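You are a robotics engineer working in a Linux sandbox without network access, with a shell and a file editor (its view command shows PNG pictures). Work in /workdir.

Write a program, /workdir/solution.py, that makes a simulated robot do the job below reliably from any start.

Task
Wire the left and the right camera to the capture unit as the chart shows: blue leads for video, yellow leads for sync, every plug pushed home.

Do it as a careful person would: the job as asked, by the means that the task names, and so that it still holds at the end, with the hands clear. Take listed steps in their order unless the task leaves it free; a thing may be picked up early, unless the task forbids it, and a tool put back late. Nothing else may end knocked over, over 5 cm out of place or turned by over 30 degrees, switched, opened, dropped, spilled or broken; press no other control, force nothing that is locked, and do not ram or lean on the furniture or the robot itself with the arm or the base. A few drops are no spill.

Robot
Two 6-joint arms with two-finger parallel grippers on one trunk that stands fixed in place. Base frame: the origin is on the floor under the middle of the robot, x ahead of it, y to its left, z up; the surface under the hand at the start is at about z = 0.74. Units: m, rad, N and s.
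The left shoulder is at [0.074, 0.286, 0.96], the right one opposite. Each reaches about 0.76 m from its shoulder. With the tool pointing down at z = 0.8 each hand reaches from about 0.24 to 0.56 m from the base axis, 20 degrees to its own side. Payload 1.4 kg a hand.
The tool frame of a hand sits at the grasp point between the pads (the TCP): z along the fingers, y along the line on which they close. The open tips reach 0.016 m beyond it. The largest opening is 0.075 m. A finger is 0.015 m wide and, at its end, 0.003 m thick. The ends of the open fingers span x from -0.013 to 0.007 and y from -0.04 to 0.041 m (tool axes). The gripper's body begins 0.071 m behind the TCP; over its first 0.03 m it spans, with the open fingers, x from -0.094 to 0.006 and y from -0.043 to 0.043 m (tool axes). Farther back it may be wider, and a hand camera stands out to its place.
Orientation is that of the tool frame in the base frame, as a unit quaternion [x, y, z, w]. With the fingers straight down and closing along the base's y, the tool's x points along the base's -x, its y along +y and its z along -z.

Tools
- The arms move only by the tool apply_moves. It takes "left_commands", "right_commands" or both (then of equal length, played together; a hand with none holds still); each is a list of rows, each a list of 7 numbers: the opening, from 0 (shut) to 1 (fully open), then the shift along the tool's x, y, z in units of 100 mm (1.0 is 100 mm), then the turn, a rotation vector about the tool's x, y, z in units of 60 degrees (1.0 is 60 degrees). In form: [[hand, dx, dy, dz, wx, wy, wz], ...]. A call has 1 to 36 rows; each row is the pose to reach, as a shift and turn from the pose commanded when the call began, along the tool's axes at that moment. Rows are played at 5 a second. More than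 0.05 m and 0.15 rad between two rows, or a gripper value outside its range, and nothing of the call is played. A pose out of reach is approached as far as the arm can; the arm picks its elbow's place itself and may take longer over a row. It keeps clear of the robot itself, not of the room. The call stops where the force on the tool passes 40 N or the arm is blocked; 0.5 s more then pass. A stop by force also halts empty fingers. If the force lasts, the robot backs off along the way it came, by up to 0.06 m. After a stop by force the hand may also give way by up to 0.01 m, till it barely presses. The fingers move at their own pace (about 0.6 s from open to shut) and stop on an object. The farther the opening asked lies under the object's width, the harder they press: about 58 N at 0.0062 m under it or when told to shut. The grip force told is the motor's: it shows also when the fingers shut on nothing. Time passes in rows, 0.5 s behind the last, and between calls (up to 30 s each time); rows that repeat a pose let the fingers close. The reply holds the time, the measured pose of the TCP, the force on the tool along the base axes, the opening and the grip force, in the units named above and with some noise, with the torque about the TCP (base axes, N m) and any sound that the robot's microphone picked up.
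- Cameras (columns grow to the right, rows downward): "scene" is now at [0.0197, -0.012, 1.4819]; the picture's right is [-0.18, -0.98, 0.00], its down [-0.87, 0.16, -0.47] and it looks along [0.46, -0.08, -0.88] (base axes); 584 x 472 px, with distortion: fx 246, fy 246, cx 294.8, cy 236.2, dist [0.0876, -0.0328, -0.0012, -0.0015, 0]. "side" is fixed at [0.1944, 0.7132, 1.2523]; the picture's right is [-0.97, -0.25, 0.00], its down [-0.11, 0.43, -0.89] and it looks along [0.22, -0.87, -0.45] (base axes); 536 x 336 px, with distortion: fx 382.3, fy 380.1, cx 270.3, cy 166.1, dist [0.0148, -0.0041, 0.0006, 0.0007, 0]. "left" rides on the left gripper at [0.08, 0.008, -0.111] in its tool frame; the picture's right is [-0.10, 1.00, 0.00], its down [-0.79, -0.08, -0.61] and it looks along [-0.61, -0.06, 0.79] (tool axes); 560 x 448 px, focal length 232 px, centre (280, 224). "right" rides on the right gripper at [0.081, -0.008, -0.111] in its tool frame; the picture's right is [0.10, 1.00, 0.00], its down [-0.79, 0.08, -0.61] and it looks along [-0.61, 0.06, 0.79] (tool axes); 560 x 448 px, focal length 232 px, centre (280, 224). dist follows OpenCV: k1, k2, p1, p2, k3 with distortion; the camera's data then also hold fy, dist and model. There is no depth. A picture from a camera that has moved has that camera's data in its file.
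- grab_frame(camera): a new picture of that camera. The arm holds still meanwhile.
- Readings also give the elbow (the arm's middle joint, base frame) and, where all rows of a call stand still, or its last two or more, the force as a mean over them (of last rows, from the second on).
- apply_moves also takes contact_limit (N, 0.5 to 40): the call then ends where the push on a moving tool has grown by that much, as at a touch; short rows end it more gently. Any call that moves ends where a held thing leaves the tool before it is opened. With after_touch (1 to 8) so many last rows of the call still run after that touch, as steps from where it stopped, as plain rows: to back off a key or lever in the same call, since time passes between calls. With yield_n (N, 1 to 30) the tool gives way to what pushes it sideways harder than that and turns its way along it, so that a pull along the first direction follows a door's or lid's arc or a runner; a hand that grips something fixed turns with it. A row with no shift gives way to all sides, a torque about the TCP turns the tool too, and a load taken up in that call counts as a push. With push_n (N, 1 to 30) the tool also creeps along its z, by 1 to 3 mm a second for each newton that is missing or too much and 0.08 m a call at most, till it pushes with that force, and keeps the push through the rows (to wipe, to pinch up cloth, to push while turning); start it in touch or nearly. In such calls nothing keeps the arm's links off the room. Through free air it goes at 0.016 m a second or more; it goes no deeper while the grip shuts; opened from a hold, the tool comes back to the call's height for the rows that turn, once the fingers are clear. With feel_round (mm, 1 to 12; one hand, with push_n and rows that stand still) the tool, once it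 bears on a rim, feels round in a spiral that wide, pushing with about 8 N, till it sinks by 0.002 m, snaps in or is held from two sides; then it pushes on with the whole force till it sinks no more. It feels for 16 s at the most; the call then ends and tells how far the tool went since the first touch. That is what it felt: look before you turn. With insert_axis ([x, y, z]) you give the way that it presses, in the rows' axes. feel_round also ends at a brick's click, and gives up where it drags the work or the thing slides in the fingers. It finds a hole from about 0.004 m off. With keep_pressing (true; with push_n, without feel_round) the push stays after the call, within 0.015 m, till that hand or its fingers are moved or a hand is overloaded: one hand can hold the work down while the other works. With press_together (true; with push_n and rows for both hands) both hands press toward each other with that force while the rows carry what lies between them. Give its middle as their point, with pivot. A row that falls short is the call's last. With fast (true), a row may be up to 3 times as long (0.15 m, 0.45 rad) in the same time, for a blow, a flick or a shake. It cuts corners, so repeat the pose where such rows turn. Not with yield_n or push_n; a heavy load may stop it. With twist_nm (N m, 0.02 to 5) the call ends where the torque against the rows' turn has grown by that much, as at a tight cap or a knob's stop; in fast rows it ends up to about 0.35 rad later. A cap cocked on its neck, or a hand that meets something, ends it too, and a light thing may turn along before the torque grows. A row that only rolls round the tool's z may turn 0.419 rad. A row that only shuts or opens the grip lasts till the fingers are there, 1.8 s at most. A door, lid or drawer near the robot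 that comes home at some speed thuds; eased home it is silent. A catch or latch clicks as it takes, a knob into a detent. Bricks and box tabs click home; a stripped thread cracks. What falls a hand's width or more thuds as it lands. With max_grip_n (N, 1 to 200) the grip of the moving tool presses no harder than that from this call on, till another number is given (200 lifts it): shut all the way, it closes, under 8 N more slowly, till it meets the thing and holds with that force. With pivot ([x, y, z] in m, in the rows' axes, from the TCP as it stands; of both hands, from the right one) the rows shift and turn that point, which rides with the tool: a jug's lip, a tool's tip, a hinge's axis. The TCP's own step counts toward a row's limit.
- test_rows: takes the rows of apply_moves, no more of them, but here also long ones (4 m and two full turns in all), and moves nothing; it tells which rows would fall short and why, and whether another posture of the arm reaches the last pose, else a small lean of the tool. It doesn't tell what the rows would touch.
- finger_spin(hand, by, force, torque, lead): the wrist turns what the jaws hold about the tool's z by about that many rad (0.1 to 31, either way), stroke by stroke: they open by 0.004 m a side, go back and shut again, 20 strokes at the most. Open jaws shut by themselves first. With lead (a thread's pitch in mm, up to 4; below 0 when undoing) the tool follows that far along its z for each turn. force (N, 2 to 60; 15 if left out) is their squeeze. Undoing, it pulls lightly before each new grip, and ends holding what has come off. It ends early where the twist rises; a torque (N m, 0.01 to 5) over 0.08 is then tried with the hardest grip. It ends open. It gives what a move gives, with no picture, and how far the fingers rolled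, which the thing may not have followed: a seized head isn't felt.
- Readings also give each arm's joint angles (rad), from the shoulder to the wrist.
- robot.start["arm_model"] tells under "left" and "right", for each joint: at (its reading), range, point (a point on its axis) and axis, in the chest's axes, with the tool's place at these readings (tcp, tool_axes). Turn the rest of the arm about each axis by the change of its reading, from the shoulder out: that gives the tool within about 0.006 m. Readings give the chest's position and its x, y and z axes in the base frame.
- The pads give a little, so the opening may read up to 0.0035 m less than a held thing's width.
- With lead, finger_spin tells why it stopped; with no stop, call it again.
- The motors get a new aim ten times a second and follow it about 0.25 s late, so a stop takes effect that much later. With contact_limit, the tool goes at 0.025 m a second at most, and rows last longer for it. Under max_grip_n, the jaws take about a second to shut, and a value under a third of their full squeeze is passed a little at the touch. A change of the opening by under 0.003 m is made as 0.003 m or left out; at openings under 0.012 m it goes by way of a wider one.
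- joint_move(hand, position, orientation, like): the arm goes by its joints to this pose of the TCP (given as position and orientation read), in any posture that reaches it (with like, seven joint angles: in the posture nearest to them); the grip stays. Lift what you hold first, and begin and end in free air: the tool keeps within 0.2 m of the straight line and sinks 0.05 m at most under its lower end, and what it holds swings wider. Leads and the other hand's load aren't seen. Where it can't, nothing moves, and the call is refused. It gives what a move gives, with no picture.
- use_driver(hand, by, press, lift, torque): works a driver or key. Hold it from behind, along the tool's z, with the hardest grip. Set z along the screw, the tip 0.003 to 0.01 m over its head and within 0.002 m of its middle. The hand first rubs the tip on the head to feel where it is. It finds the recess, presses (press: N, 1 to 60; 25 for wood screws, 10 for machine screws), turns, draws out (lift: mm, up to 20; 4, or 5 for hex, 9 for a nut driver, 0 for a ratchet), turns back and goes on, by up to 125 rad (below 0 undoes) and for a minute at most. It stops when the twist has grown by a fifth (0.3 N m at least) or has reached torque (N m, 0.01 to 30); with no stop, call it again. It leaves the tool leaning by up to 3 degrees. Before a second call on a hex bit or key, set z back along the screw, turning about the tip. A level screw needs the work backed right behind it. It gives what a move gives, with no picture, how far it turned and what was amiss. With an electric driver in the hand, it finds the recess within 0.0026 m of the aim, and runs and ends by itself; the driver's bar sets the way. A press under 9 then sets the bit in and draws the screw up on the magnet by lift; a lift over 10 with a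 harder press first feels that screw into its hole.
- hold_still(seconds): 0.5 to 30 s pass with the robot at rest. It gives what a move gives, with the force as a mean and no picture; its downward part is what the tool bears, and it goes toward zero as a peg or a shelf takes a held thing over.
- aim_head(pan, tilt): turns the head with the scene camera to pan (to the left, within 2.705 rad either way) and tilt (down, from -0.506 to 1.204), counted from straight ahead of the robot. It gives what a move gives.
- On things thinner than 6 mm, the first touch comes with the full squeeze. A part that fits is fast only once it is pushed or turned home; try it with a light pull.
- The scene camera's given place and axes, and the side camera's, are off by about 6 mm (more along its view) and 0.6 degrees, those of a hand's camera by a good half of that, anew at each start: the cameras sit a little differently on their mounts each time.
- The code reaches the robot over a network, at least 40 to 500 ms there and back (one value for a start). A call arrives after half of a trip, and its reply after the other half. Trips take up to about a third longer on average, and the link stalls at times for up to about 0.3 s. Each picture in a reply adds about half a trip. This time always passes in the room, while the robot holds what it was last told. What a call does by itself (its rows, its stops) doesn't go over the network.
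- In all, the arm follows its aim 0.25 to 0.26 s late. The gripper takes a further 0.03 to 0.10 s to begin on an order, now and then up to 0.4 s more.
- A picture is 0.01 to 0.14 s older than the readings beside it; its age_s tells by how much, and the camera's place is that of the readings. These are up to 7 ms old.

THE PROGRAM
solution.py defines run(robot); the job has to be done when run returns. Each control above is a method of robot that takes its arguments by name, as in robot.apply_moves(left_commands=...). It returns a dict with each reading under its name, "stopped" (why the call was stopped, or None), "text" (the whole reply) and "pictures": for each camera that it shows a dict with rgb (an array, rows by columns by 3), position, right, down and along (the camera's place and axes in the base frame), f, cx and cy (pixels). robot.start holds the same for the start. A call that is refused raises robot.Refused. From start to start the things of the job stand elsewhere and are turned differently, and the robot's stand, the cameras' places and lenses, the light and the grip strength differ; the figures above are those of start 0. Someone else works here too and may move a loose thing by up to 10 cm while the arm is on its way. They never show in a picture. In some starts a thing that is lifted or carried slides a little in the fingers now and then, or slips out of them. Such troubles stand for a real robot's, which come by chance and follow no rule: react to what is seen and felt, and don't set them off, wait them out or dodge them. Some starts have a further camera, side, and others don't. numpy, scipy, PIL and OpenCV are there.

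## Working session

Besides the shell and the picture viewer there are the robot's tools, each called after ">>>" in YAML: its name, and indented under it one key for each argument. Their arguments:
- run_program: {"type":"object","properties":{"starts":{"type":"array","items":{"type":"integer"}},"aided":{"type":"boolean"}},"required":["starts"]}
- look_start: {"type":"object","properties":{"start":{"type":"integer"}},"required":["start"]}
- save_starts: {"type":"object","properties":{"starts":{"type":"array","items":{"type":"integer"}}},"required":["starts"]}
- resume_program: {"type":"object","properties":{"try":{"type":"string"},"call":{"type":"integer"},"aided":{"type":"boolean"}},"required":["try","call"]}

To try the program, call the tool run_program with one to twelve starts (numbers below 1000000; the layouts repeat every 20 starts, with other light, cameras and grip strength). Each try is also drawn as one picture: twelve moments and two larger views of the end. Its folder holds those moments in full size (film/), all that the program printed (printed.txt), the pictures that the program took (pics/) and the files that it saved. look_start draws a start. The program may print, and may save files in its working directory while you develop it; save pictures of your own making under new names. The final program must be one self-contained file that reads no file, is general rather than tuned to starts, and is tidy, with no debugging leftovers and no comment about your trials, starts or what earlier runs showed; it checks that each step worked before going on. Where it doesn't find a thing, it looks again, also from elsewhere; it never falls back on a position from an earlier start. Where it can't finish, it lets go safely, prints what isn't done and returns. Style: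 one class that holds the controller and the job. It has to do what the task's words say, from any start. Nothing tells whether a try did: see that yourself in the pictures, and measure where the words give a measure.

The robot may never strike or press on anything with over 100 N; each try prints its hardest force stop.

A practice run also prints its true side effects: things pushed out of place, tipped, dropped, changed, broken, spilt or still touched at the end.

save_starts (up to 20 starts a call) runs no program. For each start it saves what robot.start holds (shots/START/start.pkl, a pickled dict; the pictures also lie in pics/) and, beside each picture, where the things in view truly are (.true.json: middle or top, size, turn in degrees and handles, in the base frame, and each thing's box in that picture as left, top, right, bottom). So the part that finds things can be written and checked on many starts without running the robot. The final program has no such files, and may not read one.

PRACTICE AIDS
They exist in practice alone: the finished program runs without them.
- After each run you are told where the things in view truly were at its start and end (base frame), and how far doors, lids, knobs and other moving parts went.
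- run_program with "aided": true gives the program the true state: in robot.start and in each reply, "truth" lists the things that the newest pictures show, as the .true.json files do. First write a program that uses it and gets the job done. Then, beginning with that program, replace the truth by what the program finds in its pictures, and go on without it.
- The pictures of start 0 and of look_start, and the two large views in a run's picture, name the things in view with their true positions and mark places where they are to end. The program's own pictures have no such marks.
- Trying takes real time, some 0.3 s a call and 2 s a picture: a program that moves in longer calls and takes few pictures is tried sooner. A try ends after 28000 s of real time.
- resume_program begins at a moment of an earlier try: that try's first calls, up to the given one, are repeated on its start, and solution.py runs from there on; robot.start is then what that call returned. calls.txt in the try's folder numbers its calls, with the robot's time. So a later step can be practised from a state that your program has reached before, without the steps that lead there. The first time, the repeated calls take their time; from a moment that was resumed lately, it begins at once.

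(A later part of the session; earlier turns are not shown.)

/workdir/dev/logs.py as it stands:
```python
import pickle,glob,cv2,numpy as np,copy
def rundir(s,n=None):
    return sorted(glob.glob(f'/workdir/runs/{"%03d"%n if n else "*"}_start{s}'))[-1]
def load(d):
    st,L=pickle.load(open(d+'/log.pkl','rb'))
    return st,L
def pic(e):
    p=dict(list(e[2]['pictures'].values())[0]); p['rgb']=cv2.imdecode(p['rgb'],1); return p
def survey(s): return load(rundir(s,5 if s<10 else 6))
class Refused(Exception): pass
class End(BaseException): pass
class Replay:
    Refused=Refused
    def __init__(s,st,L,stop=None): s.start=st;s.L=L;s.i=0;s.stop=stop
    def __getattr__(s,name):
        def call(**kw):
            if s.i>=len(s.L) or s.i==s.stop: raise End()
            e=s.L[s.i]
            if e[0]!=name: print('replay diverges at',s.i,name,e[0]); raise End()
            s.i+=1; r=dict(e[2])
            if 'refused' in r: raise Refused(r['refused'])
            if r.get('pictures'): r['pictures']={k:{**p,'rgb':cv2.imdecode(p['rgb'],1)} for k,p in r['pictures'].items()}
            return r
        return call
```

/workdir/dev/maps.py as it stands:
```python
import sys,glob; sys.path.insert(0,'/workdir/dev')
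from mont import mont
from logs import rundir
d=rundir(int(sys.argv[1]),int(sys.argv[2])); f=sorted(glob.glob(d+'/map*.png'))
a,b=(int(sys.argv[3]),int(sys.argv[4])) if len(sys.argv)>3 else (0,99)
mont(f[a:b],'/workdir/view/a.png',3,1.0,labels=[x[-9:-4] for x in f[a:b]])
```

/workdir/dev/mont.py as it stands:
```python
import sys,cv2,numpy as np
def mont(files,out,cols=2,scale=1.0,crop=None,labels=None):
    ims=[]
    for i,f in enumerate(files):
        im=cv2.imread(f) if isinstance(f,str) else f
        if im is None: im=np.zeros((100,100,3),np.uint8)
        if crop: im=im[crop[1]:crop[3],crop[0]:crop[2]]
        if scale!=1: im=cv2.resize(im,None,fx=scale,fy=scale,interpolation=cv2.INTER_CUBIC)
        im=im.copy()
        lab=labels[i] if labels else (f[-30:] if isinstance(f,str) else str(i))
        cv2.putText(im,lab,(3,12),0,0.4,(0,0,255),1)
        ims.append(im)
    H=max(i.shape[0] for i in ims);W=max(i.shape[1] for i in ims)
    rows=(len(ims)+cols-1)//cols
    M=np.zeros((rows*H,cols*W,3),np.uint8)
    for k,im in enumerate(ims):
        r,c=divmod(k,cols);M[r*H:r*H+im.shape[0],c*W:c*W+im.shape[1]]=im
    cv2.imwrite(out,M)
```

>>> run_program:
  starts: [64,65,66,67,68,69,70,71,77,89,97,79]
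  aided: true

```text
start 64: the program ran to its end; ended at 628 s after 287 calls; force stops 0; side effects: none; picture: runs/034_start64/film.png
truly, at the start (base frame, m): video lead middle [0.284, -0.131, 0.744]; video plug middle [0.247, 0.112, 0.747], turned 4.0 degrees; video plug middle [0.329, -0.374, 0.747], turned -170.0 degrees; sync lead middle [0.283, -0.14, 0.743]; sync plug middle [0.308, 0.12, 0.747], turned -1.0 degrees; sync plug middle [0.252, -0.4, 0.747], turned 174.0 degrees; video lead middle [0.339, 0.116, 0.743]; video plug middle [0.331, 0.364, 0.747], turned 2.0 degrees; video plug middle [0.353, -0.133, 0.747], turned -174.0 degrees; sync lead middle [0.367, -0.002, 0.743]; sync plug middle [0.406, 0.256, 0.747], turned -9.0 degrees; sync plug middle [0.327, -0.26, 0.747], turned 171.0 degrees
truly, at the end (base frame, m): video lead middle [0.357, -0.115, 0.767]; video plug middle [0.473, 0.016, 0.795], turned -90.0 degrees; video plug middle [0.472, -0.232, 0.8], turned -90.0 degrees; sync lead middle [0.351, 0.093, 0.769]; sync plug middle [0.473, 0.212, 0.8], turned -89.0 degrees; sync plug middle [0.473, -0.036, 0.795], turned -90.0 degrees; video lead middle [0.379, 0.105, 0.777]; video plug middle [0.473, 0.248, 0.8], turned -90.0 degrees; video plug middle [0.472, 0.067, 0.795], turned -89.0 degrees; sync lead middle [0.373, -0.127, 0.767]; sync plug middle [0.473, -0.088, 0.795], turned -91.0 degrees; sync plug middle [0.473, -0.268, 0.8], turned -91.0 degrees
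seated 8 surveys 10

start 65: the program ran to its end; ended at 704 s after 272 calls; force stops 0; side effects: none; picture: runs/034_start65/film.png
truly, at the start (base frame, m): video lead middle [0.294, 0.138, 0.743]; video plug middle [0.304, 0.386, 0.747], turned -2.0 degrees; video plug middle [0.285, -0.111, 0.747], turned 178.0 degrees; sync lead middle [0.453, 0.162, 0.744]; sync plug middle [0.388, 0.414, 0.747], turned 12.0 degrees; sync plug middle [0.51, -0.092, 0.747], turned -169.0 degrees; video lead middle [0.418, 0.029, 0.744]; video plug middle [0.479, 0.266, 0.748], turned -25.0 degrees; video plug middle [0.409, -0.219, 0.747], turned -178.0 degrees; sync lead middle [0.494, 0.194, 0.743]; sync plug middle [0.511, 0.447, 0.747], turned 13.0 degrees; sync plug middle [0.44, -0.057, 0.747], turned 175.0 degrees
truly, at the end (base frame, m): video lead middle [0.4, 0.266, 0.769]; video plug middle [0.523, 0.348, 0.8], turned -90.0 degrees; video plug middle [0.523, 0.168, 0.795], turned -90.0 degrees; sync lead middle [0.434, -0.008, 0.777]; sync plug middle [0.523, 0.012, 0.795], turned 90.0 degrees; sync plug middle [0.523, -0.168, 0.8], turned 89.0 degrees; video lead middle [0.411, -0.006, 0.764]; video plug middle [0.523, 0.116, 0.795], turned -90.0 degrees; video plug middle [0.522, -0.132, 0.8], turned -90.0 degrees; sync lead middle [0.432, 0.139, 0.775]; sync plug middle [0.523, 0.312, 0.8], turned -89.0 degrees; sync plug middle [0.523, 0.063, 0.795], turned -88.0 degrees
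seated 8 surveys 9

start 66: the program ran to its end; ended at 849 s after 341 calls; force stops 0; side effects: none; picture: runs/034_start66/film.png
truly, at the start (base frame, m): video lead middle [0.395, 0.055, 0.743]; video plug middle [0.343, 0.296, 0.747], turned 8.0 degrees; video plug middle [0.426, -0.187, 0.749], turned 178.0 degrees; sync lead middle [0.288, -0.043, 0.743]; sync plug middle [0.311, 0.217, 0.747], turned -5.0 degrees; sync plug middle [0.265, -0.303, 0.747], turned 175.0 degrees; video lead middle [0.404, -0.102, 0.744]; video plug middle [0.456, 0.141, 0.747], turned -12.0 degrees; video plug middle [0.354, -0.345, 0.747], turned 169.0 degrees; sync lead middle [0.436, -0.04, 0.745]; sync plug middle [0.408, 0.217, 0.747], turned 5.0 degrees; sync plug middle [0.429, -0.298, 0.747], turned 173.0 degrees
truly, at the end (base frame, m): video lead middle [0.382, 0.057, 0.768]; video plug middle [0.473, 0.198, 0.8], turned -90.0 degrees; video plug middle [0.473, 0.018, 0.795], turned -90.0 degrees; sync lead middle [0.351, 0.042, 0.767]; sync plug middle [0.473, 0.162, 0.8], turned -89.0 degrees; sync plug middle [0.473, -0.087, 0.795], turned -89.0 degrees; video lead middle [0.36, -0.157, 0.767]; video plug middle [0.472, -0.034, 0.795], turned -90.0 degrees; video plug middle [0.472, -0.282, 0.8], turned -90.0 degrees; sync lead middle [0.375, -0.173, 0.769]; sync plug middle [0.473, -0.138, 0.795], turned -91.0 degrees; sync plug middle [0.473, -0.318, 0.8], turned -91.0 degrees
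seated 8 surveys 11

start 67: the program ran to its end; ended at 779 s after 350 calls; force stops 0; side effects: none; picture: runs/034_start67/film.png
truly, at the start (base frame, m): video lead middle [0.334, -0.065, 0.744]; video plug middle [0.271, 0.173, 0.747], turned 6.0 degrees; video plug middle [0.384, -0.303, 0.747], turned -179.0 degrees; sync lead middle [0.346, -0.039, 0.743]; sync plug middle [0.349, 0.22, 0.747], turned 4.0 degrees; sync plug middle [0.315, -0.295, 0.747], turned 177.0 degrees; video lead middle [0.396, 0.031, 0.743]; video plug middle [0.392, 0.28, 0.747], turned 1.0 degrees; video plug middle [0.398, -0.217, 0.747], turned -179.0 degrees; sync lead middle [0.497, -0.059, 0.743]; sync plug middle [0.503, 0.202, 0.747], turned -1.0 degrees; sync plug middle [0.491, -0.32, 0.747], turned 179.0 degrees
truly, at the end (base frame, m): video lead middle [0.407, -0.054, 0.769]; video plug middle [0.523, 0.066, 0.795], turned -90.0 degrees; video plug middle [0.522, -0.182, 0.8], turned -90.0 degrees; sync lead middle [0.4, 0.142, 0.769]; sync plug middle [0.523, 0.262, 0.8], turned -90.0 degrees; sync plug middle [0.523, 0.014, 0.795], turned -90.0 degrees; video lead middle [0.418, 0.177, 0.766]; video plug middle [0.523, 0.298, 0.8], turned -90.0 degrees; video plug middle [0.522, 0.118, 0.795], turned -89.0 degrees; sync lead middle [0.439, -0.058, 0.777]; sync plug middle [0.523, -0.038, 0.795], turned -91.0 degrees; sync plug middle [0.523, -0.218, 0.8], turned -91.0 degrees
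Setback: the plug has slid in the fingers
seated 8 surveys 11

start 68: the program ran to its end; ended at 703 s after 306 calls; force stops 0; side effects: none; picture: runs/034_start68/film.png
truly, at the start (base frame, m): video lead middle [0.29, 0.163, 0.743]; video plug middle [0.304, 0.411, 0.747], turned -3.0 degrees; video plug middle [0.276, -0.085, 0.747], turned 177.0 degrees; sync lead middle [0.333, 0.014, 0.743]; sync plug middle [0.351, 0.274, 0.747], turned -4.0 degrees; sync plug middle [0.313, -0.247, 0.747], turned 176.0 degrees; video lead middle [0.386, -0.068, 0.743]; video plug middle [0.376, 0.18, 0.747], turned 2.0 degrees; video plug middle [0.394, -0.317, 0.747], turned -178.0 degrees; sync lead middle [0.488, 0.053, 0.743]; sync plug middle [0.492, 0.314, 0.747], turned -1.0 degrees; sync plug middle [0.483, -0.207, 0.747], turned 179.0 degrees
truly, at the end (base frame, m): video lead middle [0.399, 0.215, 0.769]; video plug middle [0.523, 0.298, 0.8], turned -90.0 degrees; video plug middle [0.522, 0.118, 0.795], turned -90.0 degrees; sync lead middle [0.401, 0.143, 0.768]; sync plug middle [0.523, 0.262, 0.8], turned -90.0 degrees; sync plug middle [0.523, 0.014, 0.795], turned -90.0 degrees; video lead middle [0.408, -0.057, 0.771]; video plug middle [0.523, 0.066, 0.795], turned -90.0 degrees; video plug middle [0.522, -0.182, 0.8], turned -90.0 degrees; sync lead middle [0.395, -0.13, 0.767]; sync plug middle [0.523, -0.038, 0.795], turned -90.0 degrees; sync plug middle [0.523, -0.218, 0.8], turned -90.0 degrees
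seated 8 surveys 11

start 69: the program ran to its end; ended at 788 s after 328 calls; force stops 0; side effects: none; picture: runs/034_start69/film.png
truly, at the start (base frame, m): video lead middle [0.303, 0.078, 0.746]; video plug middle [0.332, 0.323, 0.747], turned -5.0 degrees; video plug middle [0.258, -0.165, 0.747], turned 164.0 degrees; sync lead middle [0.32, -0.063, 0.744]; sync plug middle [0.288, 0.195, 0.747], turned 12.0 degrees; sync plug middle [0.345, -0.322, 0.747], turned -173.0 degrees; video lead middle [0.395, -0.147, 0.744]; video plug middle [0.327, 0.092, 0.747], turned 16.0 degrees; video plug middle [0.458, -0.387, 0.747], turned -165.0 degrees; sync lead middle [0.399, -0.046, 0.743]; sync plug middle [0.416, 0.214, 0.747], turned -4.0 degrees; sync plug middle [0.381, -0.305, 0.747], turned 180.0 degrees
truly, at the end (base frame, m): video lead middle [0.351, 0.139, 0.769]; video plug middle [0.473, 0.248, 0.8], turned -90.0 degrees; video plug middle [0.473, 0.068, 0.795], turned -90.0 degrees; sync lead middle [0.354, 0.096, 0.769]; sync plug middle [0.473, 0.212, 0.8], turned -90.0 degrees; sync plug middle [0.473, -0.036, 0.795], turned -90.0 degrees; video lead middle [0.36, -0.107, 0.766]; video plug middle [0.472, 0.016, 0.795], turned -89.0 degrees; video plug middle [0.472, -0.232, 0.8], turned -90.0 degrees; sync lead middle [0.363, -0.136, 0.772]; sync plug middle [0.473, -0.088, 0.795], turned -91.0 degrees; sync plug middle [0.473, -0.268, 0.8], turned -90.0 degrees
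seated 8 surveys 11

start 70: the program ran to its end; ended at 825 s after 331 calls; force stops 0; side effects: none; picture: runs/034_start70/film.png
truly, at the start (base frame, m): video lead middle [0.398, 0.004, 0.743]; video plug middle [0.423, 0.251, 0.747], turned -6.0 degrees; video plug middle [0.373, -0.243, 0.747], turned 174.0 degrees; sync lead middle [0.333, 0.076, 0.743]; sync plug middle [0.356, 0.336, 0.747], turned -5.0 degrees; sync plug middle [0.309, -0.184, 0.747], turned 175.0 degrees; video lead middle [0.486, -0.047, 0.743]; video plug middle [0.51, 0.201, 0.747], turned -6.0 degrees; video plug middle [0.46, -0.294, 0.747], turned 174.0 degrees; sync lead middle [0.466, 0.05, 0.743]; sync plug middle [0.518, 0.306, 0.747], turned -11.0 degrees; sync plug middle [0.414, -0.205, 0.747], turned 169.0 degrees
truly, at the end (base frame, m): video lead middle [0.4, 0.267, 0.768]; video plug middle [0.523, 0.348, 0.8], turned -90.0 degrees; video plug middle [0.523, 0.168, 0.795], turned -90.0 degrees; sync lead middle [0.4, 0.193, 0.769]; sync plug middle [0.523, 0.312, 0.8], turned -90.0 degrees; sync plug middle [0.523, 0.064, 0.795], turned -90.0 degrees; video lead middle [0.41, -0.007, 0.767]; video plug middle [0.523, 0.116, 0.795], turned -90.0 degrees; video plug middle [0.522, -0.132, 0.8], turned -90.0 degrees; sync lead middle [0.399, -0.068, 0.767]; sync plug middle [0.523, 0.012, 0.795], turned -90.0 degrees; sync plug middle [0.523, -0.168, 0.8], turned -90.0 degrees
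seated 8 surveys 12

start 71: the program ran to its end; ended at 1050 s after 439 calls; force stops 0; side effects: none; picture: runs/034_start71/film.png
truly, at the start (base frame, m): video lead middle [0.233, -0.178, 0.743]; video plug middle [0.223, 0.07, 0.747], turned 2.0 degrees; video plug middle [0.244, -0.426, 0.747], turned -178.0 degrees; sync lead middle [0.393, -0.031, 0.743]; sync plug middle [0.418, 0.228, 0.747], turned 1.0 degrees; sync plug middle [0.369, -0.292, 0.747], turned 175.0 degrees; video lead middle [0.426, -0.183, 0.743]; video plug middle [0.477, 0.059, 0.747], turned -8.0 degrees; video plug middle [0.362, -0.421, 0.747], turned 169.0 degrees; sync lead middle [0.391, -0.036, 0.745]; sync plug middle [0.357, 0.222, 0.747], turned 3.0 degrees; sync plug middle [0.438, -0.293, 0.748], turned -171.0 degrees
truly, at the end (base frame, m): video lead middle [0.35, 0.066, 0.769]; video plug middle [0.473, 0.148, 0.8], turned -90.0 degrees; video plug middle [0.473, -0.032, 0.795], turned -90.0 degrees; sync lead middle [0.353, -0.021, 0.768]; sync plug middle [0.473, 0.112, 0.8], turned -90.0 degrees; sync plug middle [0.473, -0.136, 0.795], turned -90.0 degrees; video lead middle [0.358, -0.213, 0.768]; video plug middle [0.472, -0.084, 0.795], turned -89.0 degrees; video plug middle [0.472, -0.332, 0.8], turned -90.0 degrees; sync lead middle [0.358, -0.247, 0.77]; sync plug middle [0.473, -0.188, 0.795], turned -90.0 degrees; sync plug middle [0.473, -0.368, 0.8], turned -90.0 degrees
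Setback: the fingers did not close on the plug as they should
Setback: the fingers do not land beside the plug
seated 8 surveys 16

start 77: the program ran to its end; ended at 774 s after 303 calls; force stops 0; side effects: none; picture: runs/034_start77/film.png
truly, at the start (base frame, m): video lead middle [0.266, -0.094, 0.743]; video plug middle [0.261, 0.154, 0.747], turned 1.0 degrees; video plug middle [0.271, -0.343, 0.747], turned -179.0 degrees; sync lead middle [0.451, -0.07, 0.743]; sync plug middle [0.389, 0.183, 0.747], turned 13.0 degrees; sync plug middle [0.506, -0.325, 0.747], turned -173.0 degrees; video lead middle [0.484, -0.129, 0.745]; video plug middle [0.525, 0.114, 0.747], turned 1.0 degrees; video plug middle [0.4, -0.361, 0.747], turned 158.0 degrees; sync lead middle [0.465, -0.036, 0.744]; sync plug middle [0.447, 0.215, 0.747], turned 23.0 degrees; sync plug middle [0.461, -0.288, 0.747], turned -166.0 degrees
truly, at the end (base frame, m): video lead middle [0.4, 0.066, 0.769]; video plug middle [0.523, 0.148, 0.8], turned -90.0 degrees; video plug middle [0.523, -0.032, 0.795], turned -90.0 degrees; sync lead middle [0.396, -0.251, 0.772]; sync plug middle [0.523, -0.188, 0.795], turned -90.0 degrees; sync plug middle [0.523, -0.368, 0.8], turned 90.0 degrees; video lead middle [0.41, -0.216, 0.772]; video plug middle [0.522, -0.084, 0.795], turned -90.0 degrees; video plug middle [0.522, -0.332, 0.8], turned -90.0 degrees; sync lead middle [0.402, -0.013, 0.766]; sync plug middle [0.523, 0.112, 0.8], turned -90.0 degrees; sync plug middle [0.523, -0.136, 0.795], turned -90.0 degrees
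seated 8 surveys 10

start 89: the program ran to its end; ended at 855 s after 339 calls; force stops 0; side effects: none; picture: runs/034_start89/film.png
truly, at the start (base frame, m): video lead middle [0.303, 0.078, 0.746]; video plug middle [0.332, 0.323, 0.747], turned -5.0 degrees; video plug middle [0.258, -0.165, 0.747], turned 164.0 degrees; sync lead middle [0.32, -0.063, 0.744]; sync plug middle [0.288, 0.195, 0.747], turned 12.0 degrees; sync plug middle [0.345, -0.322, 0.747], turned -173.0 degrees; video lead middle [0.395, -0.147, 0.744]; video plug middle [0.327, 0.092, 0.747], turned 16.0 degrees; video plug middle [0.458, -0.387, 0.747], turned -165.0 degrees; sync lead middle [0.399, -0.046, 0.743]; sync plug middle [0.416, 0.214, 0.747], turned -4.0 degrees; sync plug middle [0.381, -0.305, 0.747], turned 180.0 degrees
truly, at the end (base frame, m): video lead middle [0.354, 0.154, 0.766]; video plug middle [0.473, 0.248, 0.8], turned -90.0 degrees; video plug middle [0.473, 0.068, 0.795], turned -90.0 degrees; sync lead middle [0.354, 0.097, 0.769]; sync plug middle [0.473, 0.212, 0.8], turned -90.0 degrees; sync plug middle [0.473, -0.036, 0.795], turned -90.0 degrees; video lead middle [0.36, -0.106, 0.766]; video plug middle [0.472, 0.016, 0.795], turned -90.0 degrees; video plug middle [0.472, -0.232, 0.8], turned -90.0 degrees; sync lead middle [0.364, -0.135, 0.771]; sync plug middle [0.473, -0.088, 0.795], turned -91.0 degrees; sync plug middle [0.473, -0.268, 0.8], turned -90.0 degrees
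seated 8 surveys 11

start 97: the program ran to its end; ended at 863 s after 358 calls; force stops 0; side effects: none; picture: runs/034_start97/film.png
truly, at the start (base frame, m): video lead middle [0.266, -0.094, 0.743]; video plug middle [0.261, 0.154, 0.747], turned 1.0 degrees; video plug middle [0.271, -0.343, 0.747], turned -179.0 degrees; sync lead middle [0.451, -0.07, 0.743]; sync plug middle [0.389, 0.183, 0.747], turned 13.0 degrees; sync plug middle [0.506, -0.325, 0.747], turned -173.0 degrees; video lead middle [0.484, -0.129, 0.745]; video plug middle [0.525, 0.114, 0.747], turned 1.0 degrees; video plug middle [0.4, -0.361, 0.747], turned 158.0 degrees; sync lead middle [0.465, -0.036, 0.744]; sync plug middle [0.447, 0.215, 0.747], turned 23.0 degrees; sync plug middle [0.461, -0.288, 0.747], turned -166.0 degrees
truly, at the end (base frame, m): video lead middle [0.4, 0.066, 0.769]; video plug middle [0.523, 0.148, 0.8], turned -90.0 degrees; video plug middle [0.523, -0.032, 0.795], turned -90.0 degrees; sync lead middle [0.403, -0.019, 0.766]; sync plug middle [0.523, 0.112, 0.8], turned -90.0 degrees; sync plug middle [0.523, -0.136, 0.795], turned -89.0 degrees; video lead middle [0.409, -0.213, 0.768]; video plug middle [0.522, -0.084, 0.795], turned -90.0 degrees; video plug middle [0.522, -0.332, 0.8], turned -90.0 degrees; sync lead middle [0.409, -0.239, 0.769]; sync plug middle [0.523, -0.188, 0.795], turned -90.0 degrees; sync plug middle [0.523, -0.368, 0.8], turned -90.0 degrees
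Setback: the plug has slid in the fingers
seated 8 surveys 13

start 79: the program ran to its end; ended at 1368 s after 604 calls; force stops 0; side effects: none; picture: runs/034_start79/film.png
truly, at the start (base frame, m): video lead middle [0.231, 0.068, 0.743]; video plug middle [0.249, 0.316, 0.747], turned -4.0 degrees; video plug middle [0.213, -0.18, 0.747], turned 176.0 degrees; sync lead middle [0.416, 0.203, 0.743]; sync plug middle [0.391, 0.462, 0.747], turned 1.0 degrees; sync plug middle [0.49, -0.045, 0.747], turned -155.0 degrees; video lead middle [0.401, -0.033, 0.743]; video plug middle [0.431, 0.213, 0.747], turned -14.0 degrees; video plug middle [0.386, -0.28, 0.747], turned 177.0 degrees; sync lead middle [0.377, 0.122, 0.743]; sync plug middle [0.345, 0.381, 0.747], turned 7.0 degrees; sync plug middle [0.414, -0.136, 0.747], turned -168.0 degrees
truly, at the end (base frame, m): video lead middle [0.349, 0.266, 0.769]; video plug middle [0.473, 0.348, 0.8], turned -90.0 degrees; video plug middle [0.473, 0.168, 0.795], turned -90.0 degrees; sync lead middle [0.352, 0.193, 0.766]; sync plug middle [0.473, 0.312, 0.8], turned -90.0 degrees; sync plug middle [0.473, 0.064, 0.795], turned -90.0 degrees; video lead middle [0.363, -0.003, 0.766]; video plug middle [0.473, 0.116, 0.795], turned -90.0 degrees; video plug middle [0.472, -0.132, 0.8], turned -90.0 degrees; sync lead middle [0.364, -0.05, 0.765]; sync plug middle [0.473, 0.012, 0.795], turned -90.0 degrees; sync plug middle [0.473, -0.168, 0.8], turned -90.0 degrees
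Setback: a video plug is not between the fingers
Setback: a video plug lay on its side
Setback: the fingers did not close on the plug as they should
Setback: a sync plug is not between the fingers
seated 8 surveys 24
```

```bash
cd /workdir; grep -E "SURVEY|PLUG IN|SHIFT|SETBACK|UNPLUG|turned" runs/034_start79/trace.txt | cut -c1-150 | sed 's/\[-\?0\.[0-9].*\]$//'; cd dev; python maps.py 79 34 0 18
```

```text
26 SURVEY 0 0 c-19 byinf pp | 0 c-33 byinf pp | 1 c1 by43 pp | 1 c-29 by43 pp []
26 PLUG IN 0.31 ('camera', 'left', 1) left (0, 35, 0) 0.0284 [406. 472. 747.] 90.0
56 SURVEY 1 0 c-21 byinf pp | 0 c-35 byinf pp | 1 c36 by39 pS | 1 c-30 by39 pp 
56 PLUG IN 0.39 ('camera', 'right', 0) right (10, 35, 0) 0.0336 [ 374.5 -299.9  747. ] -96.0
85 SURVEY 2 0 c-20 byinf pp | 0 c-5 byinf pS | 1 c-2 by16 pp | 1 c1 by16 pS 
85 SHIFT 0.12 ('unit', 'right', 0) left 0 (0, 35, -10) 0.0252 [462.9 187.7 747. ] 78.0 [-35.   27.9   0.    0.    0.    0. ]
106 SURVEY 3 0 c-18 byinf pp | 0 c-4 byinf pS | 1 c-1 by17 pp | 1 c2 by17 pS 
106 PLUG IN -0.7 ('unit', 'right', 0) left (0, 35, 0) 0.0312 [423.5 209.9 747. ] 84.0
112 SETBACK a video plug is not between the fingers
123 SURVEY 4 0 c-21 byinf pp | 0 c-4 byinf pS | 1 c-0 by17 pp | 1 c2 by17 pS 
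123 PLUG IN -0.26 ('unit', 'right', 0) left (-10, 35, 0) 0.0336 [423.5 209.9 747. ] 84.0
136 turned 50 [421.9 195.  740. ] 9.0
136 SETBACK a video plug lay on its side
147 SURVEY 5 0 c-19 byinf pp | 0 c-2 byinf pS | 1 c6 by14 pp | 1 c2 by14 pS 
147 PLUG IN -0.33 ('unit', 'right', 0) left (0, 35, 0) 0.0255 [397.  278.1 747. ] 60.0
160 SETBACK the fingers did not close on the plug as they should
171 SURVEY 6 0 c-20 byinf pp | 0 c-2 byinf pS | 1 c6 by16 pp | 1 c3 by16 pS 
171 PLUG IN 0.05 ('unit', 'right', 0) left (10, 35, 0) 0.0303 [397.  276.1 747. ] 60.0
204 SURVEY 7 0 c-17 by119 pp | 0 c16 by119 SS | 1 c4 by17 pp | 1 c2 by17 pS 
204 SHIFT 0.35 ('unit', 'left', 1) right 0 (15, 35, 18) 0.026 [496.2 -75.3 747. ] -54.0 [ -59.3  -16.3    0.    -0.     0.  -261.8]
226 SURVEY 8 0 c-23 byinf pp | 0 c19 byinf SS | 1 c11 by4 pp | 1 c-2 by4 pS 
226 SHIFT 0.15 ('unit', 'left', 1) right 0 (0, 35, 0) 0.0284 [ 435.  -100.1  747. ] -60.0 [-10.   17.3   0.    0.    0.    0. ]
247 SURVEY 9 0 c-17 byinf pp | 0 c19 byinf SS | 1 c10 by7 pp | 1 c-1 by7 pS 
247 PLUG IN -0.24 ('unit', 'left', 1) right (0, 35, 0) 0.0284 [429.  -84.1 747. ] -60.0
275 SURVEY 10 0 c-24 byinf pp | 0 c19 byinf SS | 1 c13 by24 pp | 1 c19 by24 SS 
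275 PLUG IN 1.97 ('unit', 'right', 1) left (0, 35, 0) 0.0284 [363.5 367.9 747. ] 84.0
305 SURVEY 11 0 c-17 by54 pp | 0 c16 by54 SS | 1 c28 by30 pS | 1 c19 by30 SS 
305 SHIFT 0.76 ('camera', 'right', 1) right 3 (0, 35, 0) 0.016 [ 399.4 -148.4  747. ] -48.0 [ -3.  -56.5   0.    0.    0.    0. ]
326 SURVEY 12 0 c-23 byinf pp | 0 c18 byinf SS | 1 c29 by48 pS | 1 c20 by48 SS [ 0.6 -0.1 -0.5 -0.3 -0.1]
326 SHIFT 0.31 ('camera', 'right', 1) right 0 (0, 35, 0) 0.0204 [ 414.1 -177.   747. ] -30.0 [   9.   -25.2    0.    -0.     0.  -261.8]
335 SETBACK a sync plug is not between the fingers
346 SURVEY 13 0 c-17 by99 pp | 0 c16 by99 SS | 1 c34 by57 pS | 1 c19 by57 SS [ 0.3 -0.2 -0.5 -0.2 -0.1]
346 SHIFT 1.05 ('camera', 'right', 1) right 0 (0, 35, 0) 0.0204 [ 420.8 -147.7  747. ] -24.0 [-24.4 -54.8   0.    0.    0.    0. ]
368 SURVEY 14 0 c-17 byinf pp | 0 c18 byinf SS | 1 c38 by59 pS | 1 c19 by59 SS [ 2.4 -0.1 -0.4 -0.2 -0.1]
368 UNPLUG ('camera', 'right', 0)
391 SURVEY 15 0 c-26 by51 pp | 0 c2 by51 pS | 1 c1 by67 pS | 1 c19 by67 SS 
391 PLUG IN -0.52 ('camera', 'right', 1) right (0, 35, 0) 0.0204 [ 399.3 -168.3  747. ] -18.0
419 SURVEY 16 0 c40 byinf pS | 0 c-29 byinf pp | 1 c19 by91 SS | 1 c19 by91 SS 
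419 SHIFT 1.01 ('camera', 'right', 0) left 25 (0, 35, 0) 0.022 [ 474.1 -147.   747. ] 30.0 [ -8.8 159.8   0.    0.    0.    0. ]
441 SURVEY 17 0 c-23 by14 pp | 0 c38 by14 SH | 1 c21 by42 SS | 1 c19 by42 SS [ 0.1 -0.5 -0.1 -0.3 -0.1]
441 SHIFT 1.13 ('camera', 'right', 0) right 13 (0, 10, 0) 0.019 [ 398.5 -165.   763.4] -18.0 [95.6 40.9  0.   0.   0.   0. ]
462 SURVEY 18 0 c26 by58 pS | 0 c-26 by58 pp | 1 c19 by49 SS | 1 c18 by49 SS 
462 SHIFT 0.87 ('camera', 'right', 0) right 7 (0, 35, 0) 0.022 [ 455.3 -164.3  747. ] -18.0 [ -14.1  -59.     0.     0.     0.  -261.8]
482 SURVEY 19 0 c-26 by93 pp | 0 c-2 by93 pS | 1 c17 by71 SS | 1 c19 by71 SS 
482 PLUG IN -0.7 ('camera', 'right', 0) right (0, 35, 0) 0.0312 [ 432.4 -245.4  747. ] -42.0
512 SURVEY 20 0 c-24 by115 pp | 0 c20 by115 SS | 1 c27 by36 SS | 1 c20 by36 SS 
512 PLUG IN 2.1 ('camera', 'left', 0) left (0, 35, 0) 0.0312 [259.5 325.9 747. ] 84.0
545 SURVEY 21 0 c16 byinf pS | 0 c19 byinf SS | 1 c26 by38 SS | 1 c29 by38 SS 
545 SHIFT 0.22 ('unit', 'left', 0) right 0 (180, 10, 10) 0.0252 [215.1 -29.7 747. ] -102.0 [43.3 11.2  0.   0.   0.  -0. ]
566 SURVEY 22 0 c10 by100 pS | 0 c19 by100 SS | 1 c27 by34 SS | 1 c19 by34 SS 
566 PLUG IN -0.7 ('unit', 'left', 0) left (0, 35, 0) 0.0312 [260.5 -21.9 747. ] -96.0
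602 SURVEY 23 0 c19 by109 SS | 0 c13 by109 SS | 1 c26 by47 SS | 1 c21 by47 SS 
```

View /workdir/view/a.png

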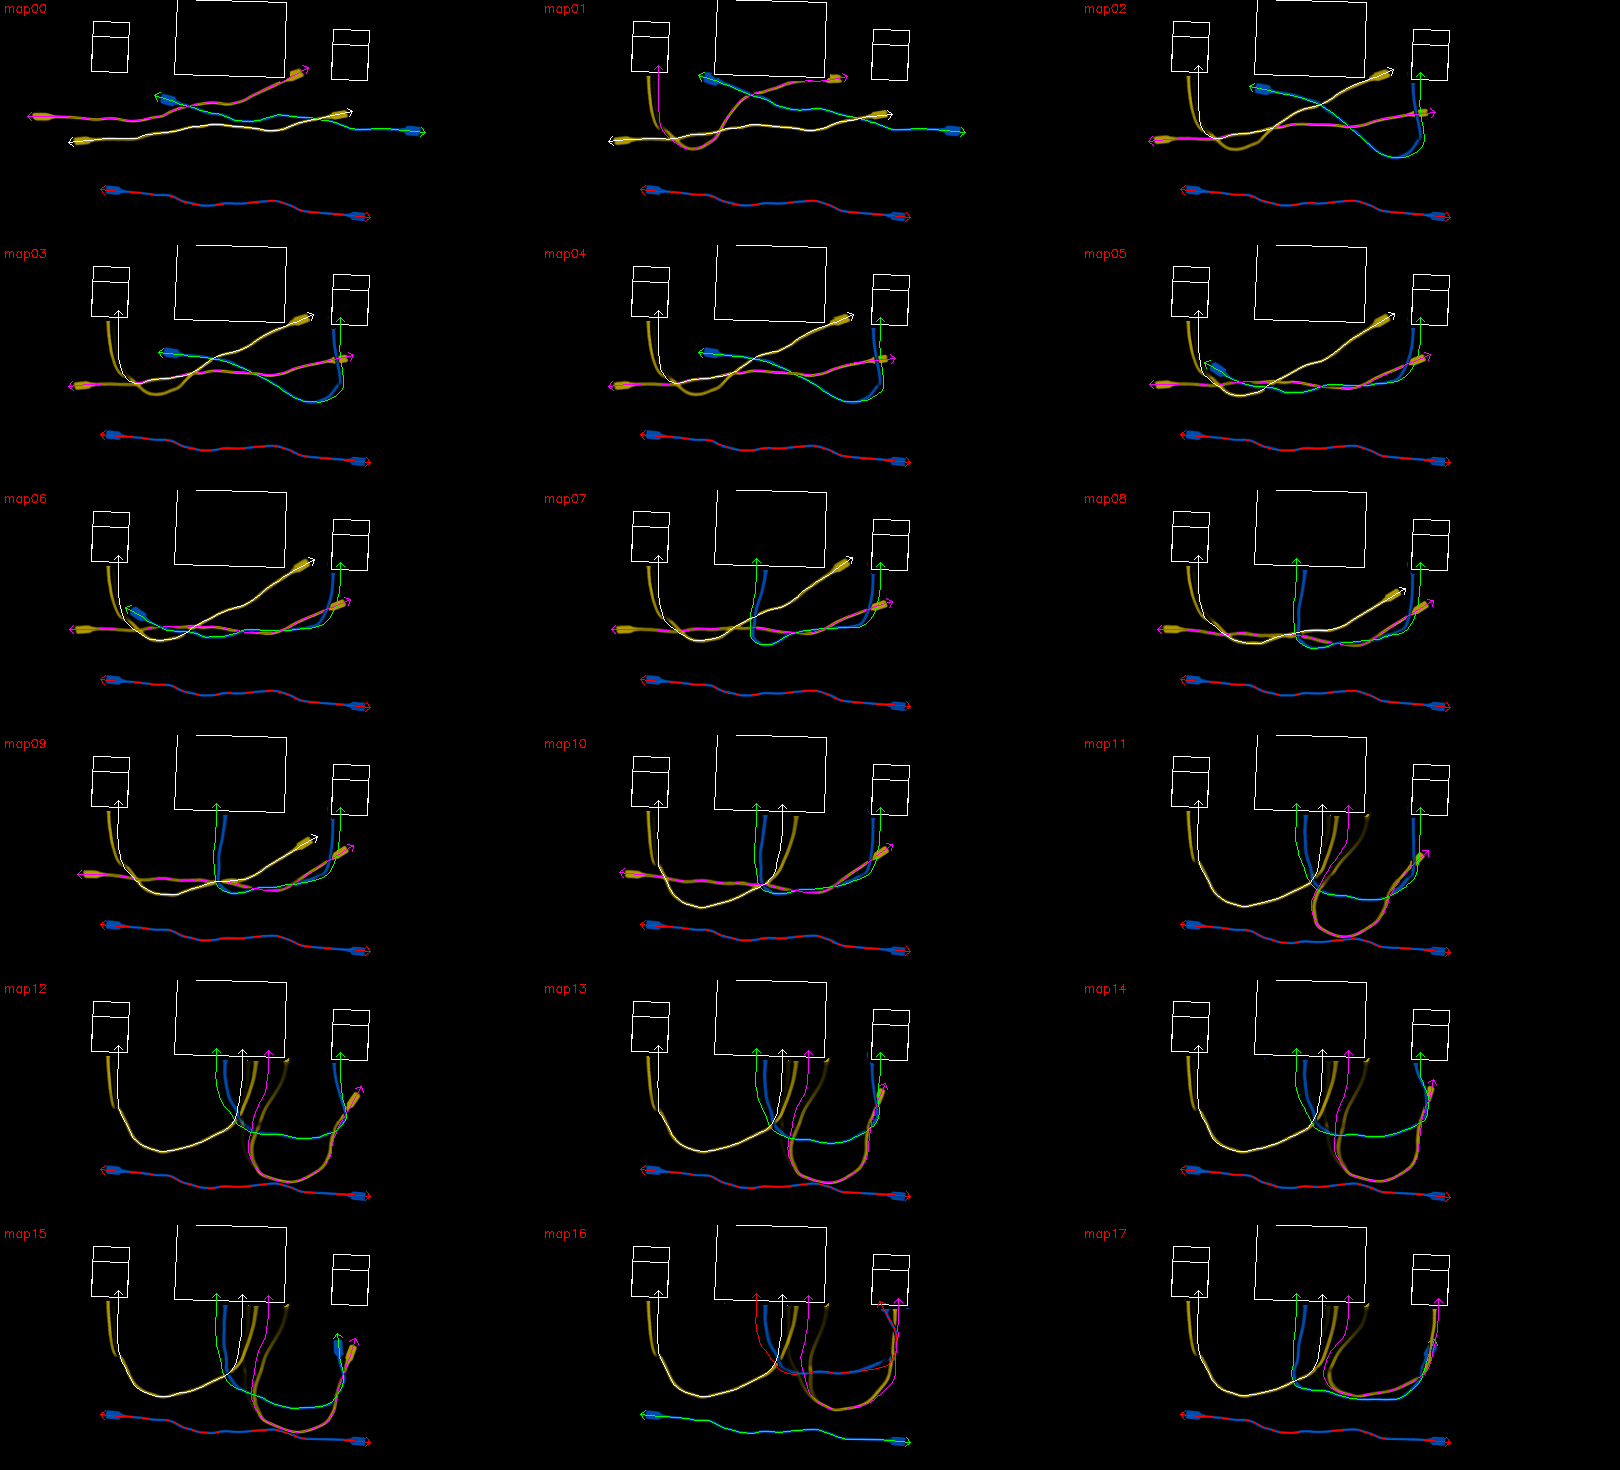

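```bash
cd /workdir && ls && cat build.sh && grep -n "ROUNDS" src/*.py && md5sum solution.py dev/final_candidate_a.py && wc -l src/*.py
```

```text
build.sh
dev
pics
runs
shots
solution.py
src
start0
view
#!/bin/bash
cd /workdir
cat src/p[1-8]_*.py > dev/lib.py
if [ -n "$1" ]; then cat dev/lib.py dev/hooks.py dev/$1.py > solution.py
else cat src/p[1-9]_*.py | grep -v 'self\.trace(' > solution.py; fi
python -c "import ast;ast.parse(open('solution.py').read())"
src/p6_motion.py:18:ROUNDS = 40
src/p8_plan.py:162:        for _ in range(ROUNDS):
38023131451aaf5e487b20e63543dafd  solution.py
4ef458b4bcf7fe9219b7f3fac8a6a1c9  dev/final_candidate_a.py
  229 src/p1_geometry.py
  252 src/p2_vision.py
  143 src/p3_leads.py
  128 src/p4_trace.py
   86 src/p5_grips.py
  270 src/p6_motion.py
  269 src/p7_handling.py
  182 src/p8_plan.py
    4 src/p9_run.py
 1563 total
```

```bash
cd /workdir && cat src/p8_plan.py src/p9_run.py && sed -n 1,40p src/p6_motion.py
```

```text
    # ------------------------------------------------------------ choosing what to do

    def reaches(self, arm, pose, spare=0.0):
        q = solve_joints(arm, pose)
        return joint_margin(arm, q) > 0.05 + 10 * spare and trunk_room(arm, q) > spare

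    def arms_for(self, socket):
        """The arms that can bring a plug to this socket, the one on its side first."""
        mouth = self.socket_pose(socket)
        return [arm for arm in sorted(self.arms.values(), key=lambda arm: -SIDE[arm.hand] * mouth[1, 3]) if all(
            self.reaches(arm, mouth @ frame(X * depth) @ inverse(USUAL_HOLD), 0.005) for depth in (-0.06, 0.005))]

    def hand_room(self, pose, opening):
        """How far the hand is from the rig and from the plugs in it, at this pose and above it."""
        points = carry(inverse(self.rig) @ pose, hand_points(opening))[:, None]
        boxes = np.array(RIG_BOXES + [socket_place(*socket) + [[-0.045, -0.008, 0], [0, 0.008, 0.007]]
                                      for socket in self.depths])
        outside = np.maximum(np.maximum(boxes[:, 0] - Z - points, points - boxes[:, 1]), 0)
        return np.linalg.norm(outside, axis=2).min()

    def fits(self, arm, pose, opening, spare=0.0):
        """Whether the hand can come down to this pose."""
        return (self.hand_room(pose, opening) > 0.006 + spare
                and all(self.reaches(arm, shifted(pose, up), spare) for up in (0, HOVER + Z * 0.01)))

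    def clutter(self, lead):
        return np.vstack([np.zeros((0, 3))] + [lead_points(other) for other in self.leads if other is not lead])

    def wishes(self, lead):
        """The loose plugs of a lead, each with a cost and a socket that it may go to."""
        loose = sorted((end for end in lead.ends if not end.socket), key=lambda end: end.pose[1, 3])
        for end in lead.ends:
            if end.socket:
                return [(-0.7, other, partner(end.socket)) for other in loose if partner(end.socket) not in self.depths]
        # The leads nearest to the rig go first, since the loops of the wired ones cover that place.
        # Going to the unit first gathers a lead's slack into a bow, which may leave the table's near edge.
        middle, wishes = carry(inverse(self.rig), lead.path).mean(0), []
        bowing = np.interp(lead.path[:, 0].min(), [0.24, 0.33], [2.5, 0.7])
        for hand in HANDS:
            if all(socket[1:] != (hand, lead.kind) for socket in self.depths):
                inner, outer = loose[::SIDE[hand]]
                cost = -8 * middle[0] - 2 * SIDE[hand] * middle[1]
                wishes += [(cost, outer, ("camera", hand, lead.kind)),
                           (cost + bowing, inner, ("unit", hand, lead.kind))]
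        return wishes

    def grips(self, lead, end, socket):
        """All grips that bring a plug nearer to its socket, each with a cost; they may yet be out of reach.

        A direct grip plugs it in. The others, on the plug or so many strides along its cable, move it on the table.
        """
        path, clutter, plugging = path_from(lead, end), self.clutter(lead), self.arms_for(socket)
        pairing_matters = sum(other[2] == lead.kind for other in self.depths) in (1, 2)
        unsure = pairing_matters * np.interp(lead.lead_by, [0, 10], [1.5, 0])
        sorts = [(False, index, CARRY_STYLES, 1.0 + 0.01 * index + 0.3 * (index > 7) + 40 * (path[index, 2] - TABLE))
                 for index in range(3, len(path) - 12, 2)]
        if end.doubt is not None:
            sorts += [(True, 0, PLUG_IN_STYLES, unsure), (False, 0, CARRY_STYLES, 0.7)]
        for direct, index, styles, cost in sorts:
            spot = cable_spot(path, index) if index else plug_spot(end.pose)
            width = 2 * CABLE_RADIUS if index else GRIPPED_WIDTH[lead.kind]
            gap = side_room(spot, clutter) - width / 2
            if gap < 0.0075 and (direct or index):
                continue
            cost += np.interp(gap, [-0.003, 0, 0.007, 0.011, 0.015], [0.9, 0.45, 0.3, 0.1, 0])
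            alike = [other for other in self.tried if (other.direct, other.index > 0) == (direct, index > 0)]
            near = [other for other in alike if np.linalg.norm(other.spot[:3, 3] - spot[:3, 3]) < 0.015]
            cost += 0.15 * sum(other.socket == socket for other in alike) + 0.2 * len(near)
            for style, arm in product(styles, plugging if direct else self.arms.values()):
                turn, lean, tilt = style
                slant = abs(np.sin(np.radians(turn)))
                play = np.clip(gap - 0.007 - 0.007 * slant, 0.004, 0.005 if tilt else 0.008)
                yield Record(
                    lead=lead, kind=lead.kind, end=end, socket=socket, direct=direct, index=index, spot=spot,
                    arm=arm, style=style, opening=width + 0.014 * slant + 2 * play,
                    cost=cost + 0.5 * slant + 0.05 * (abs(turn) > 90) + 0.05 * (lean != LEAN)
                    + (0.03 if index else 0.012) * abs(tilt) + 0.6 * max(0, -SIDE[arm.hand] * spot[1, 3])
                    + 0.15 * sum((other.style, other.arm.hand) == (style, arm.hand) for other in near))

    def slack_left(self, lead, end, index, place):
        """How much cable is left over if this point of it is brought to a place."""
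        path = path_from(lead, end)
        if not any(other.socket for other in lead.ends):
            return 1.0
        return (len(path) - 6 - index) * STRIDE - np.linalg.norm(place[:2] - path[-6, :2])

    def better_spots(self, lead, end, arms, style=(0, LEAN, 0), straightness=0.75):
        """Free spots nearby at which one of these arms could take a plug with ease, the best first."""
        spot, clutter = plug_spot(end.pose), self.clutter(lead)
        trunk, steps, ranked = path_from(lead, end)[22], np.arange(-0.2, 0.21, 0.02), []
        for x, y, turn in product(steps, steps, np.radians(np.arange(-75, 76, 15))):
            goal = spot @ level_pose((x, y, 0), turn)
            chord, effort = goal[:2, 3] - trunk[:2], np.linalg.norm([x, y, 0.08 * turn]) + max(-x, 0)
            if (effort > 0.03 and chord @ goal[:2, 0] > straightness * np.linalg.norm(chord)
                    and abs(goal[1, 3]) < 0.45 and 0.26 < goal[0, 3] < self.rig[0, 3] - 0.06
                    and self.slack_left(lead, end, 0, goal[:3, 3]) > 0.02):
                room = side_room(goal, clutter, 0.03, 0.025)
                if room > 0.018:
                    ranked.append((effort - 5 * min(room, 0.04), goal))
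        goals = (goal for _, goal in sorted(ranked, key=lambda pair: pair[0])[:600]
                 if any(self.fits(arm, grip_pose(goal, style, 0.03), 0.03, 0.008) for arm in arms))
        return list(islice(goals, 60))

    def pulls(self, grip):
        """Shifts of a grip on the cable that would draw its plug into the open, the best first."""
        path, clutter, ranked = path_from(grip.lead, grip.end), self.clutter(grip.lead), []
        for count, angle in product((7, 10, 13, 16, 20, 25), np.radians([0, 30, -30, 60, -60, 85, -85])):
            way = -(grip.spot @ level_pose(0, angle))[:3, 0] * STRIDE
            track = np.vstack([path[:grip.index], path[grip.index] + np.outer(np.arange(count + 2), way)])
            plug, place = cable_spot(track, count) @ frame(X * (BODY_LENGTH - 0.015)), track[grip.index + count]
            room = min(side_room(plug, clutter) - 0.015, self.hand_room(grip_pose(plug), 0.03), 0.02)
            if room > 0 and place[0] > 0.25 and self.slack_left(grip.lead, grip.end, grip.index, place) > 0.02:
                ranked.append((0.0005 * count - room - 0.1 * min(self.rig[0, 3] - place[0], 0.12)
                               - 0.3 * min(plug[0, 3], 0.28), count * way))
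        return [shift for _, shift in sorted(ranked, key=lambda pair: pair[0])]

    def faults(self):
        """The sockets whose plug is not home, or whose lead runs to a wrong socket."""
        faults = [socket for socket, depth in self.depths.items() if depth > 0.0022]
        for lead in self.leads:
            sockets = sorted((end.socket for end in lead.ends if end.socket), reverse=True)
            if sockets and partner(sockets[0]) not in sockets and (sockets[1:] or partner(sockets[0]) in self.depths):
                faults.append(sockets[0])
        return faults

    def advance(self):
        """Do the most promising thing: put a fault right, put a plug in, or move one to where that can be done."""
        for socket in self.faults():
            if self.arms_for(socket):
                self.trace('UNPLUG', socket)
                return self.unplug(socket)
        spots, options = {}, [(cost + grip.cost, grip) for lead in self.leads for cost, end, socket in self.wishes(lead)
                              for grip in self.grips(lead, end, socket)]
        for cost, grip in sorted(options, key=lambda option: option[0]):
            grip.pose = grip_pose(grip.spot, grip.style, grip.opening)
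            if not self.fits(grip.arm, grip.pose, grip.opening):
                continue
            if grip.direct:
                self.tried.append(grip)
                self.trace('PLUG IN', round(cost, 2), grip.socket, grip.arm.hand, grip.style, grip.opening, grip.end.pose[:3, 3], np.degrees(heading(grip.end.pose)).round())
                return self.plug_in(grip, grip.socket)
            if grip.index > 7:
                goals = [shifted(grip.pose, shift) for shift in self.pulls(grip)]
            else:
                wish = (id(grip.end), grip.socket)
                if wish not in spots:
                    spots[wish] = self.better_spots(grip.lead, grip.end, self.arms_for(grip.socket))
                goals = [spot @ inverse(plug_spot(grip.end.pose)) @ grip.pose for spot in spots[wish]]
            for goal in goals:
                if self.fits(grip.arm, goal, grip.opening, 0.003):
                    self.tried.append(grip)
                    self.trace('SHIFT', round(cost, 2), grip.socket, grip.arm.hand, grip.index, grip.style, grip.opening, grip.end.pose[:3, 3], np.degrees(heading(grip.end.pose)).round(), pose_gap(grip.pose, goal))
                    return self.shift(grip, goal)
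        raise Setback("no plug can be taken as the leads lie")

    def work(self):
        self.note(self.robot.start)
        for arm in self.arms.values():
            self.measure_mount(arm, self.robot.start["pictures"][arm.hand])
        ready, setbacks = False, 0
        for _ in range(ROUNDS):
            try:
                if not ready:
                    self.get_ready()
                    ready = True
                self.survey(SURVEY_SHIFTS[setbacks % len(SURVEY_SHIFTS)])
                if len(self.depths) == len(SOCKETS) and not self.faults():
                    break
                self.advance()
                self.grip, setbacks = None, 0
            except (Setback, self.robot.Refused) as setback:
                print("Setback:", setback)
                self.trace('SETBACK', setback)
                setbacks += self.grip is None
                self.let_go()
        for arm in self.inner_first():
            with suppress(Setback, self.robot.Refused):
                self.park(arm)
        for socket in SOCKETS:
            if socket not in self.depths or socket in self.faults():
                print("Not done:", socket_name(socket), "is not wired as the chart shows")


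def run(robot):
    Wiring(robot).work()


# ---------------------------------------------------------------- the job

TRAVEL_HEIGHT = TABLE + 0.135
ROW_UNITS = np.r_[[0.1] * 3, [np.pi / 3] * 3]
# Where a plug is aimed, across and up from the socket's middle, try after try.
SEARCH = np.array([(0, 0.5), (0, 0.5), (0, 0.5), (0, 2.3), (0, -1.3), (0, 0.5), (1.8, 0.5), (-1.8, 0.5)]) / 1000
# A plug that binds is rocked rather than forced: the force, and the degrees by which it is dipped and swung.
# Pulls stay light, since the soft arm springs back when the plug comes free.
PUSHES = [(20, 0, 0), (24, 0, 0), (26, 3, 0), (26, -4, 0), (28, 6, 0), (28, -8, 0), (28, 0, 2.5), (28, 0, -2.5),
          (33, 0, 0)]
PULLS = [(5, 2, 0), (8, 2, 0), (9, 5, 0), (9, -2, 0), (9, 8, 0), (9, -6, 0), (10, 2, 2.5), (10, 2, -2.5), (13, 2, 0)]
# Shifts and tilts of a camera from which the rig is sought anew when it fits a picture badly.
NUDGES = [np.r_[0, 0, 0, tilt, 0] for tilt in product((0, -0.026, 0.026), repeat=2)] + [
    sign * 0.008 * way for sign in (1, -1) for way in np.eye(6)[:2]]
SURVEY_SHIFTS = np.array([(0, 0, 0), (0, 0.08, 0), (0.02, -0.05, 0.02)])
ROUNDS = 40


class Setback(Exception):
    """A step did not work; the job goes on from a fresh look."""


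class Wiring:
    """The controller of both arms and the job that they do."""

    def __init__(self, robot):
        self.robot = robot
        self.arms = {hand: new_arm(robot.start, hand) for hand in HANDS}
        self.rig = None
        self.leads = []
        self.depths = {}          # for each socket with a plug in it, how far that is from home
        self.tried = []           # the grips taken since a plug last went home
        self.grip = None          # the grip in use
        self.snapped = False      # whether a plug was heard to snap home
        self.stop = None          # why a move last fell short

    # ------------------------------------------------------------ moving
```

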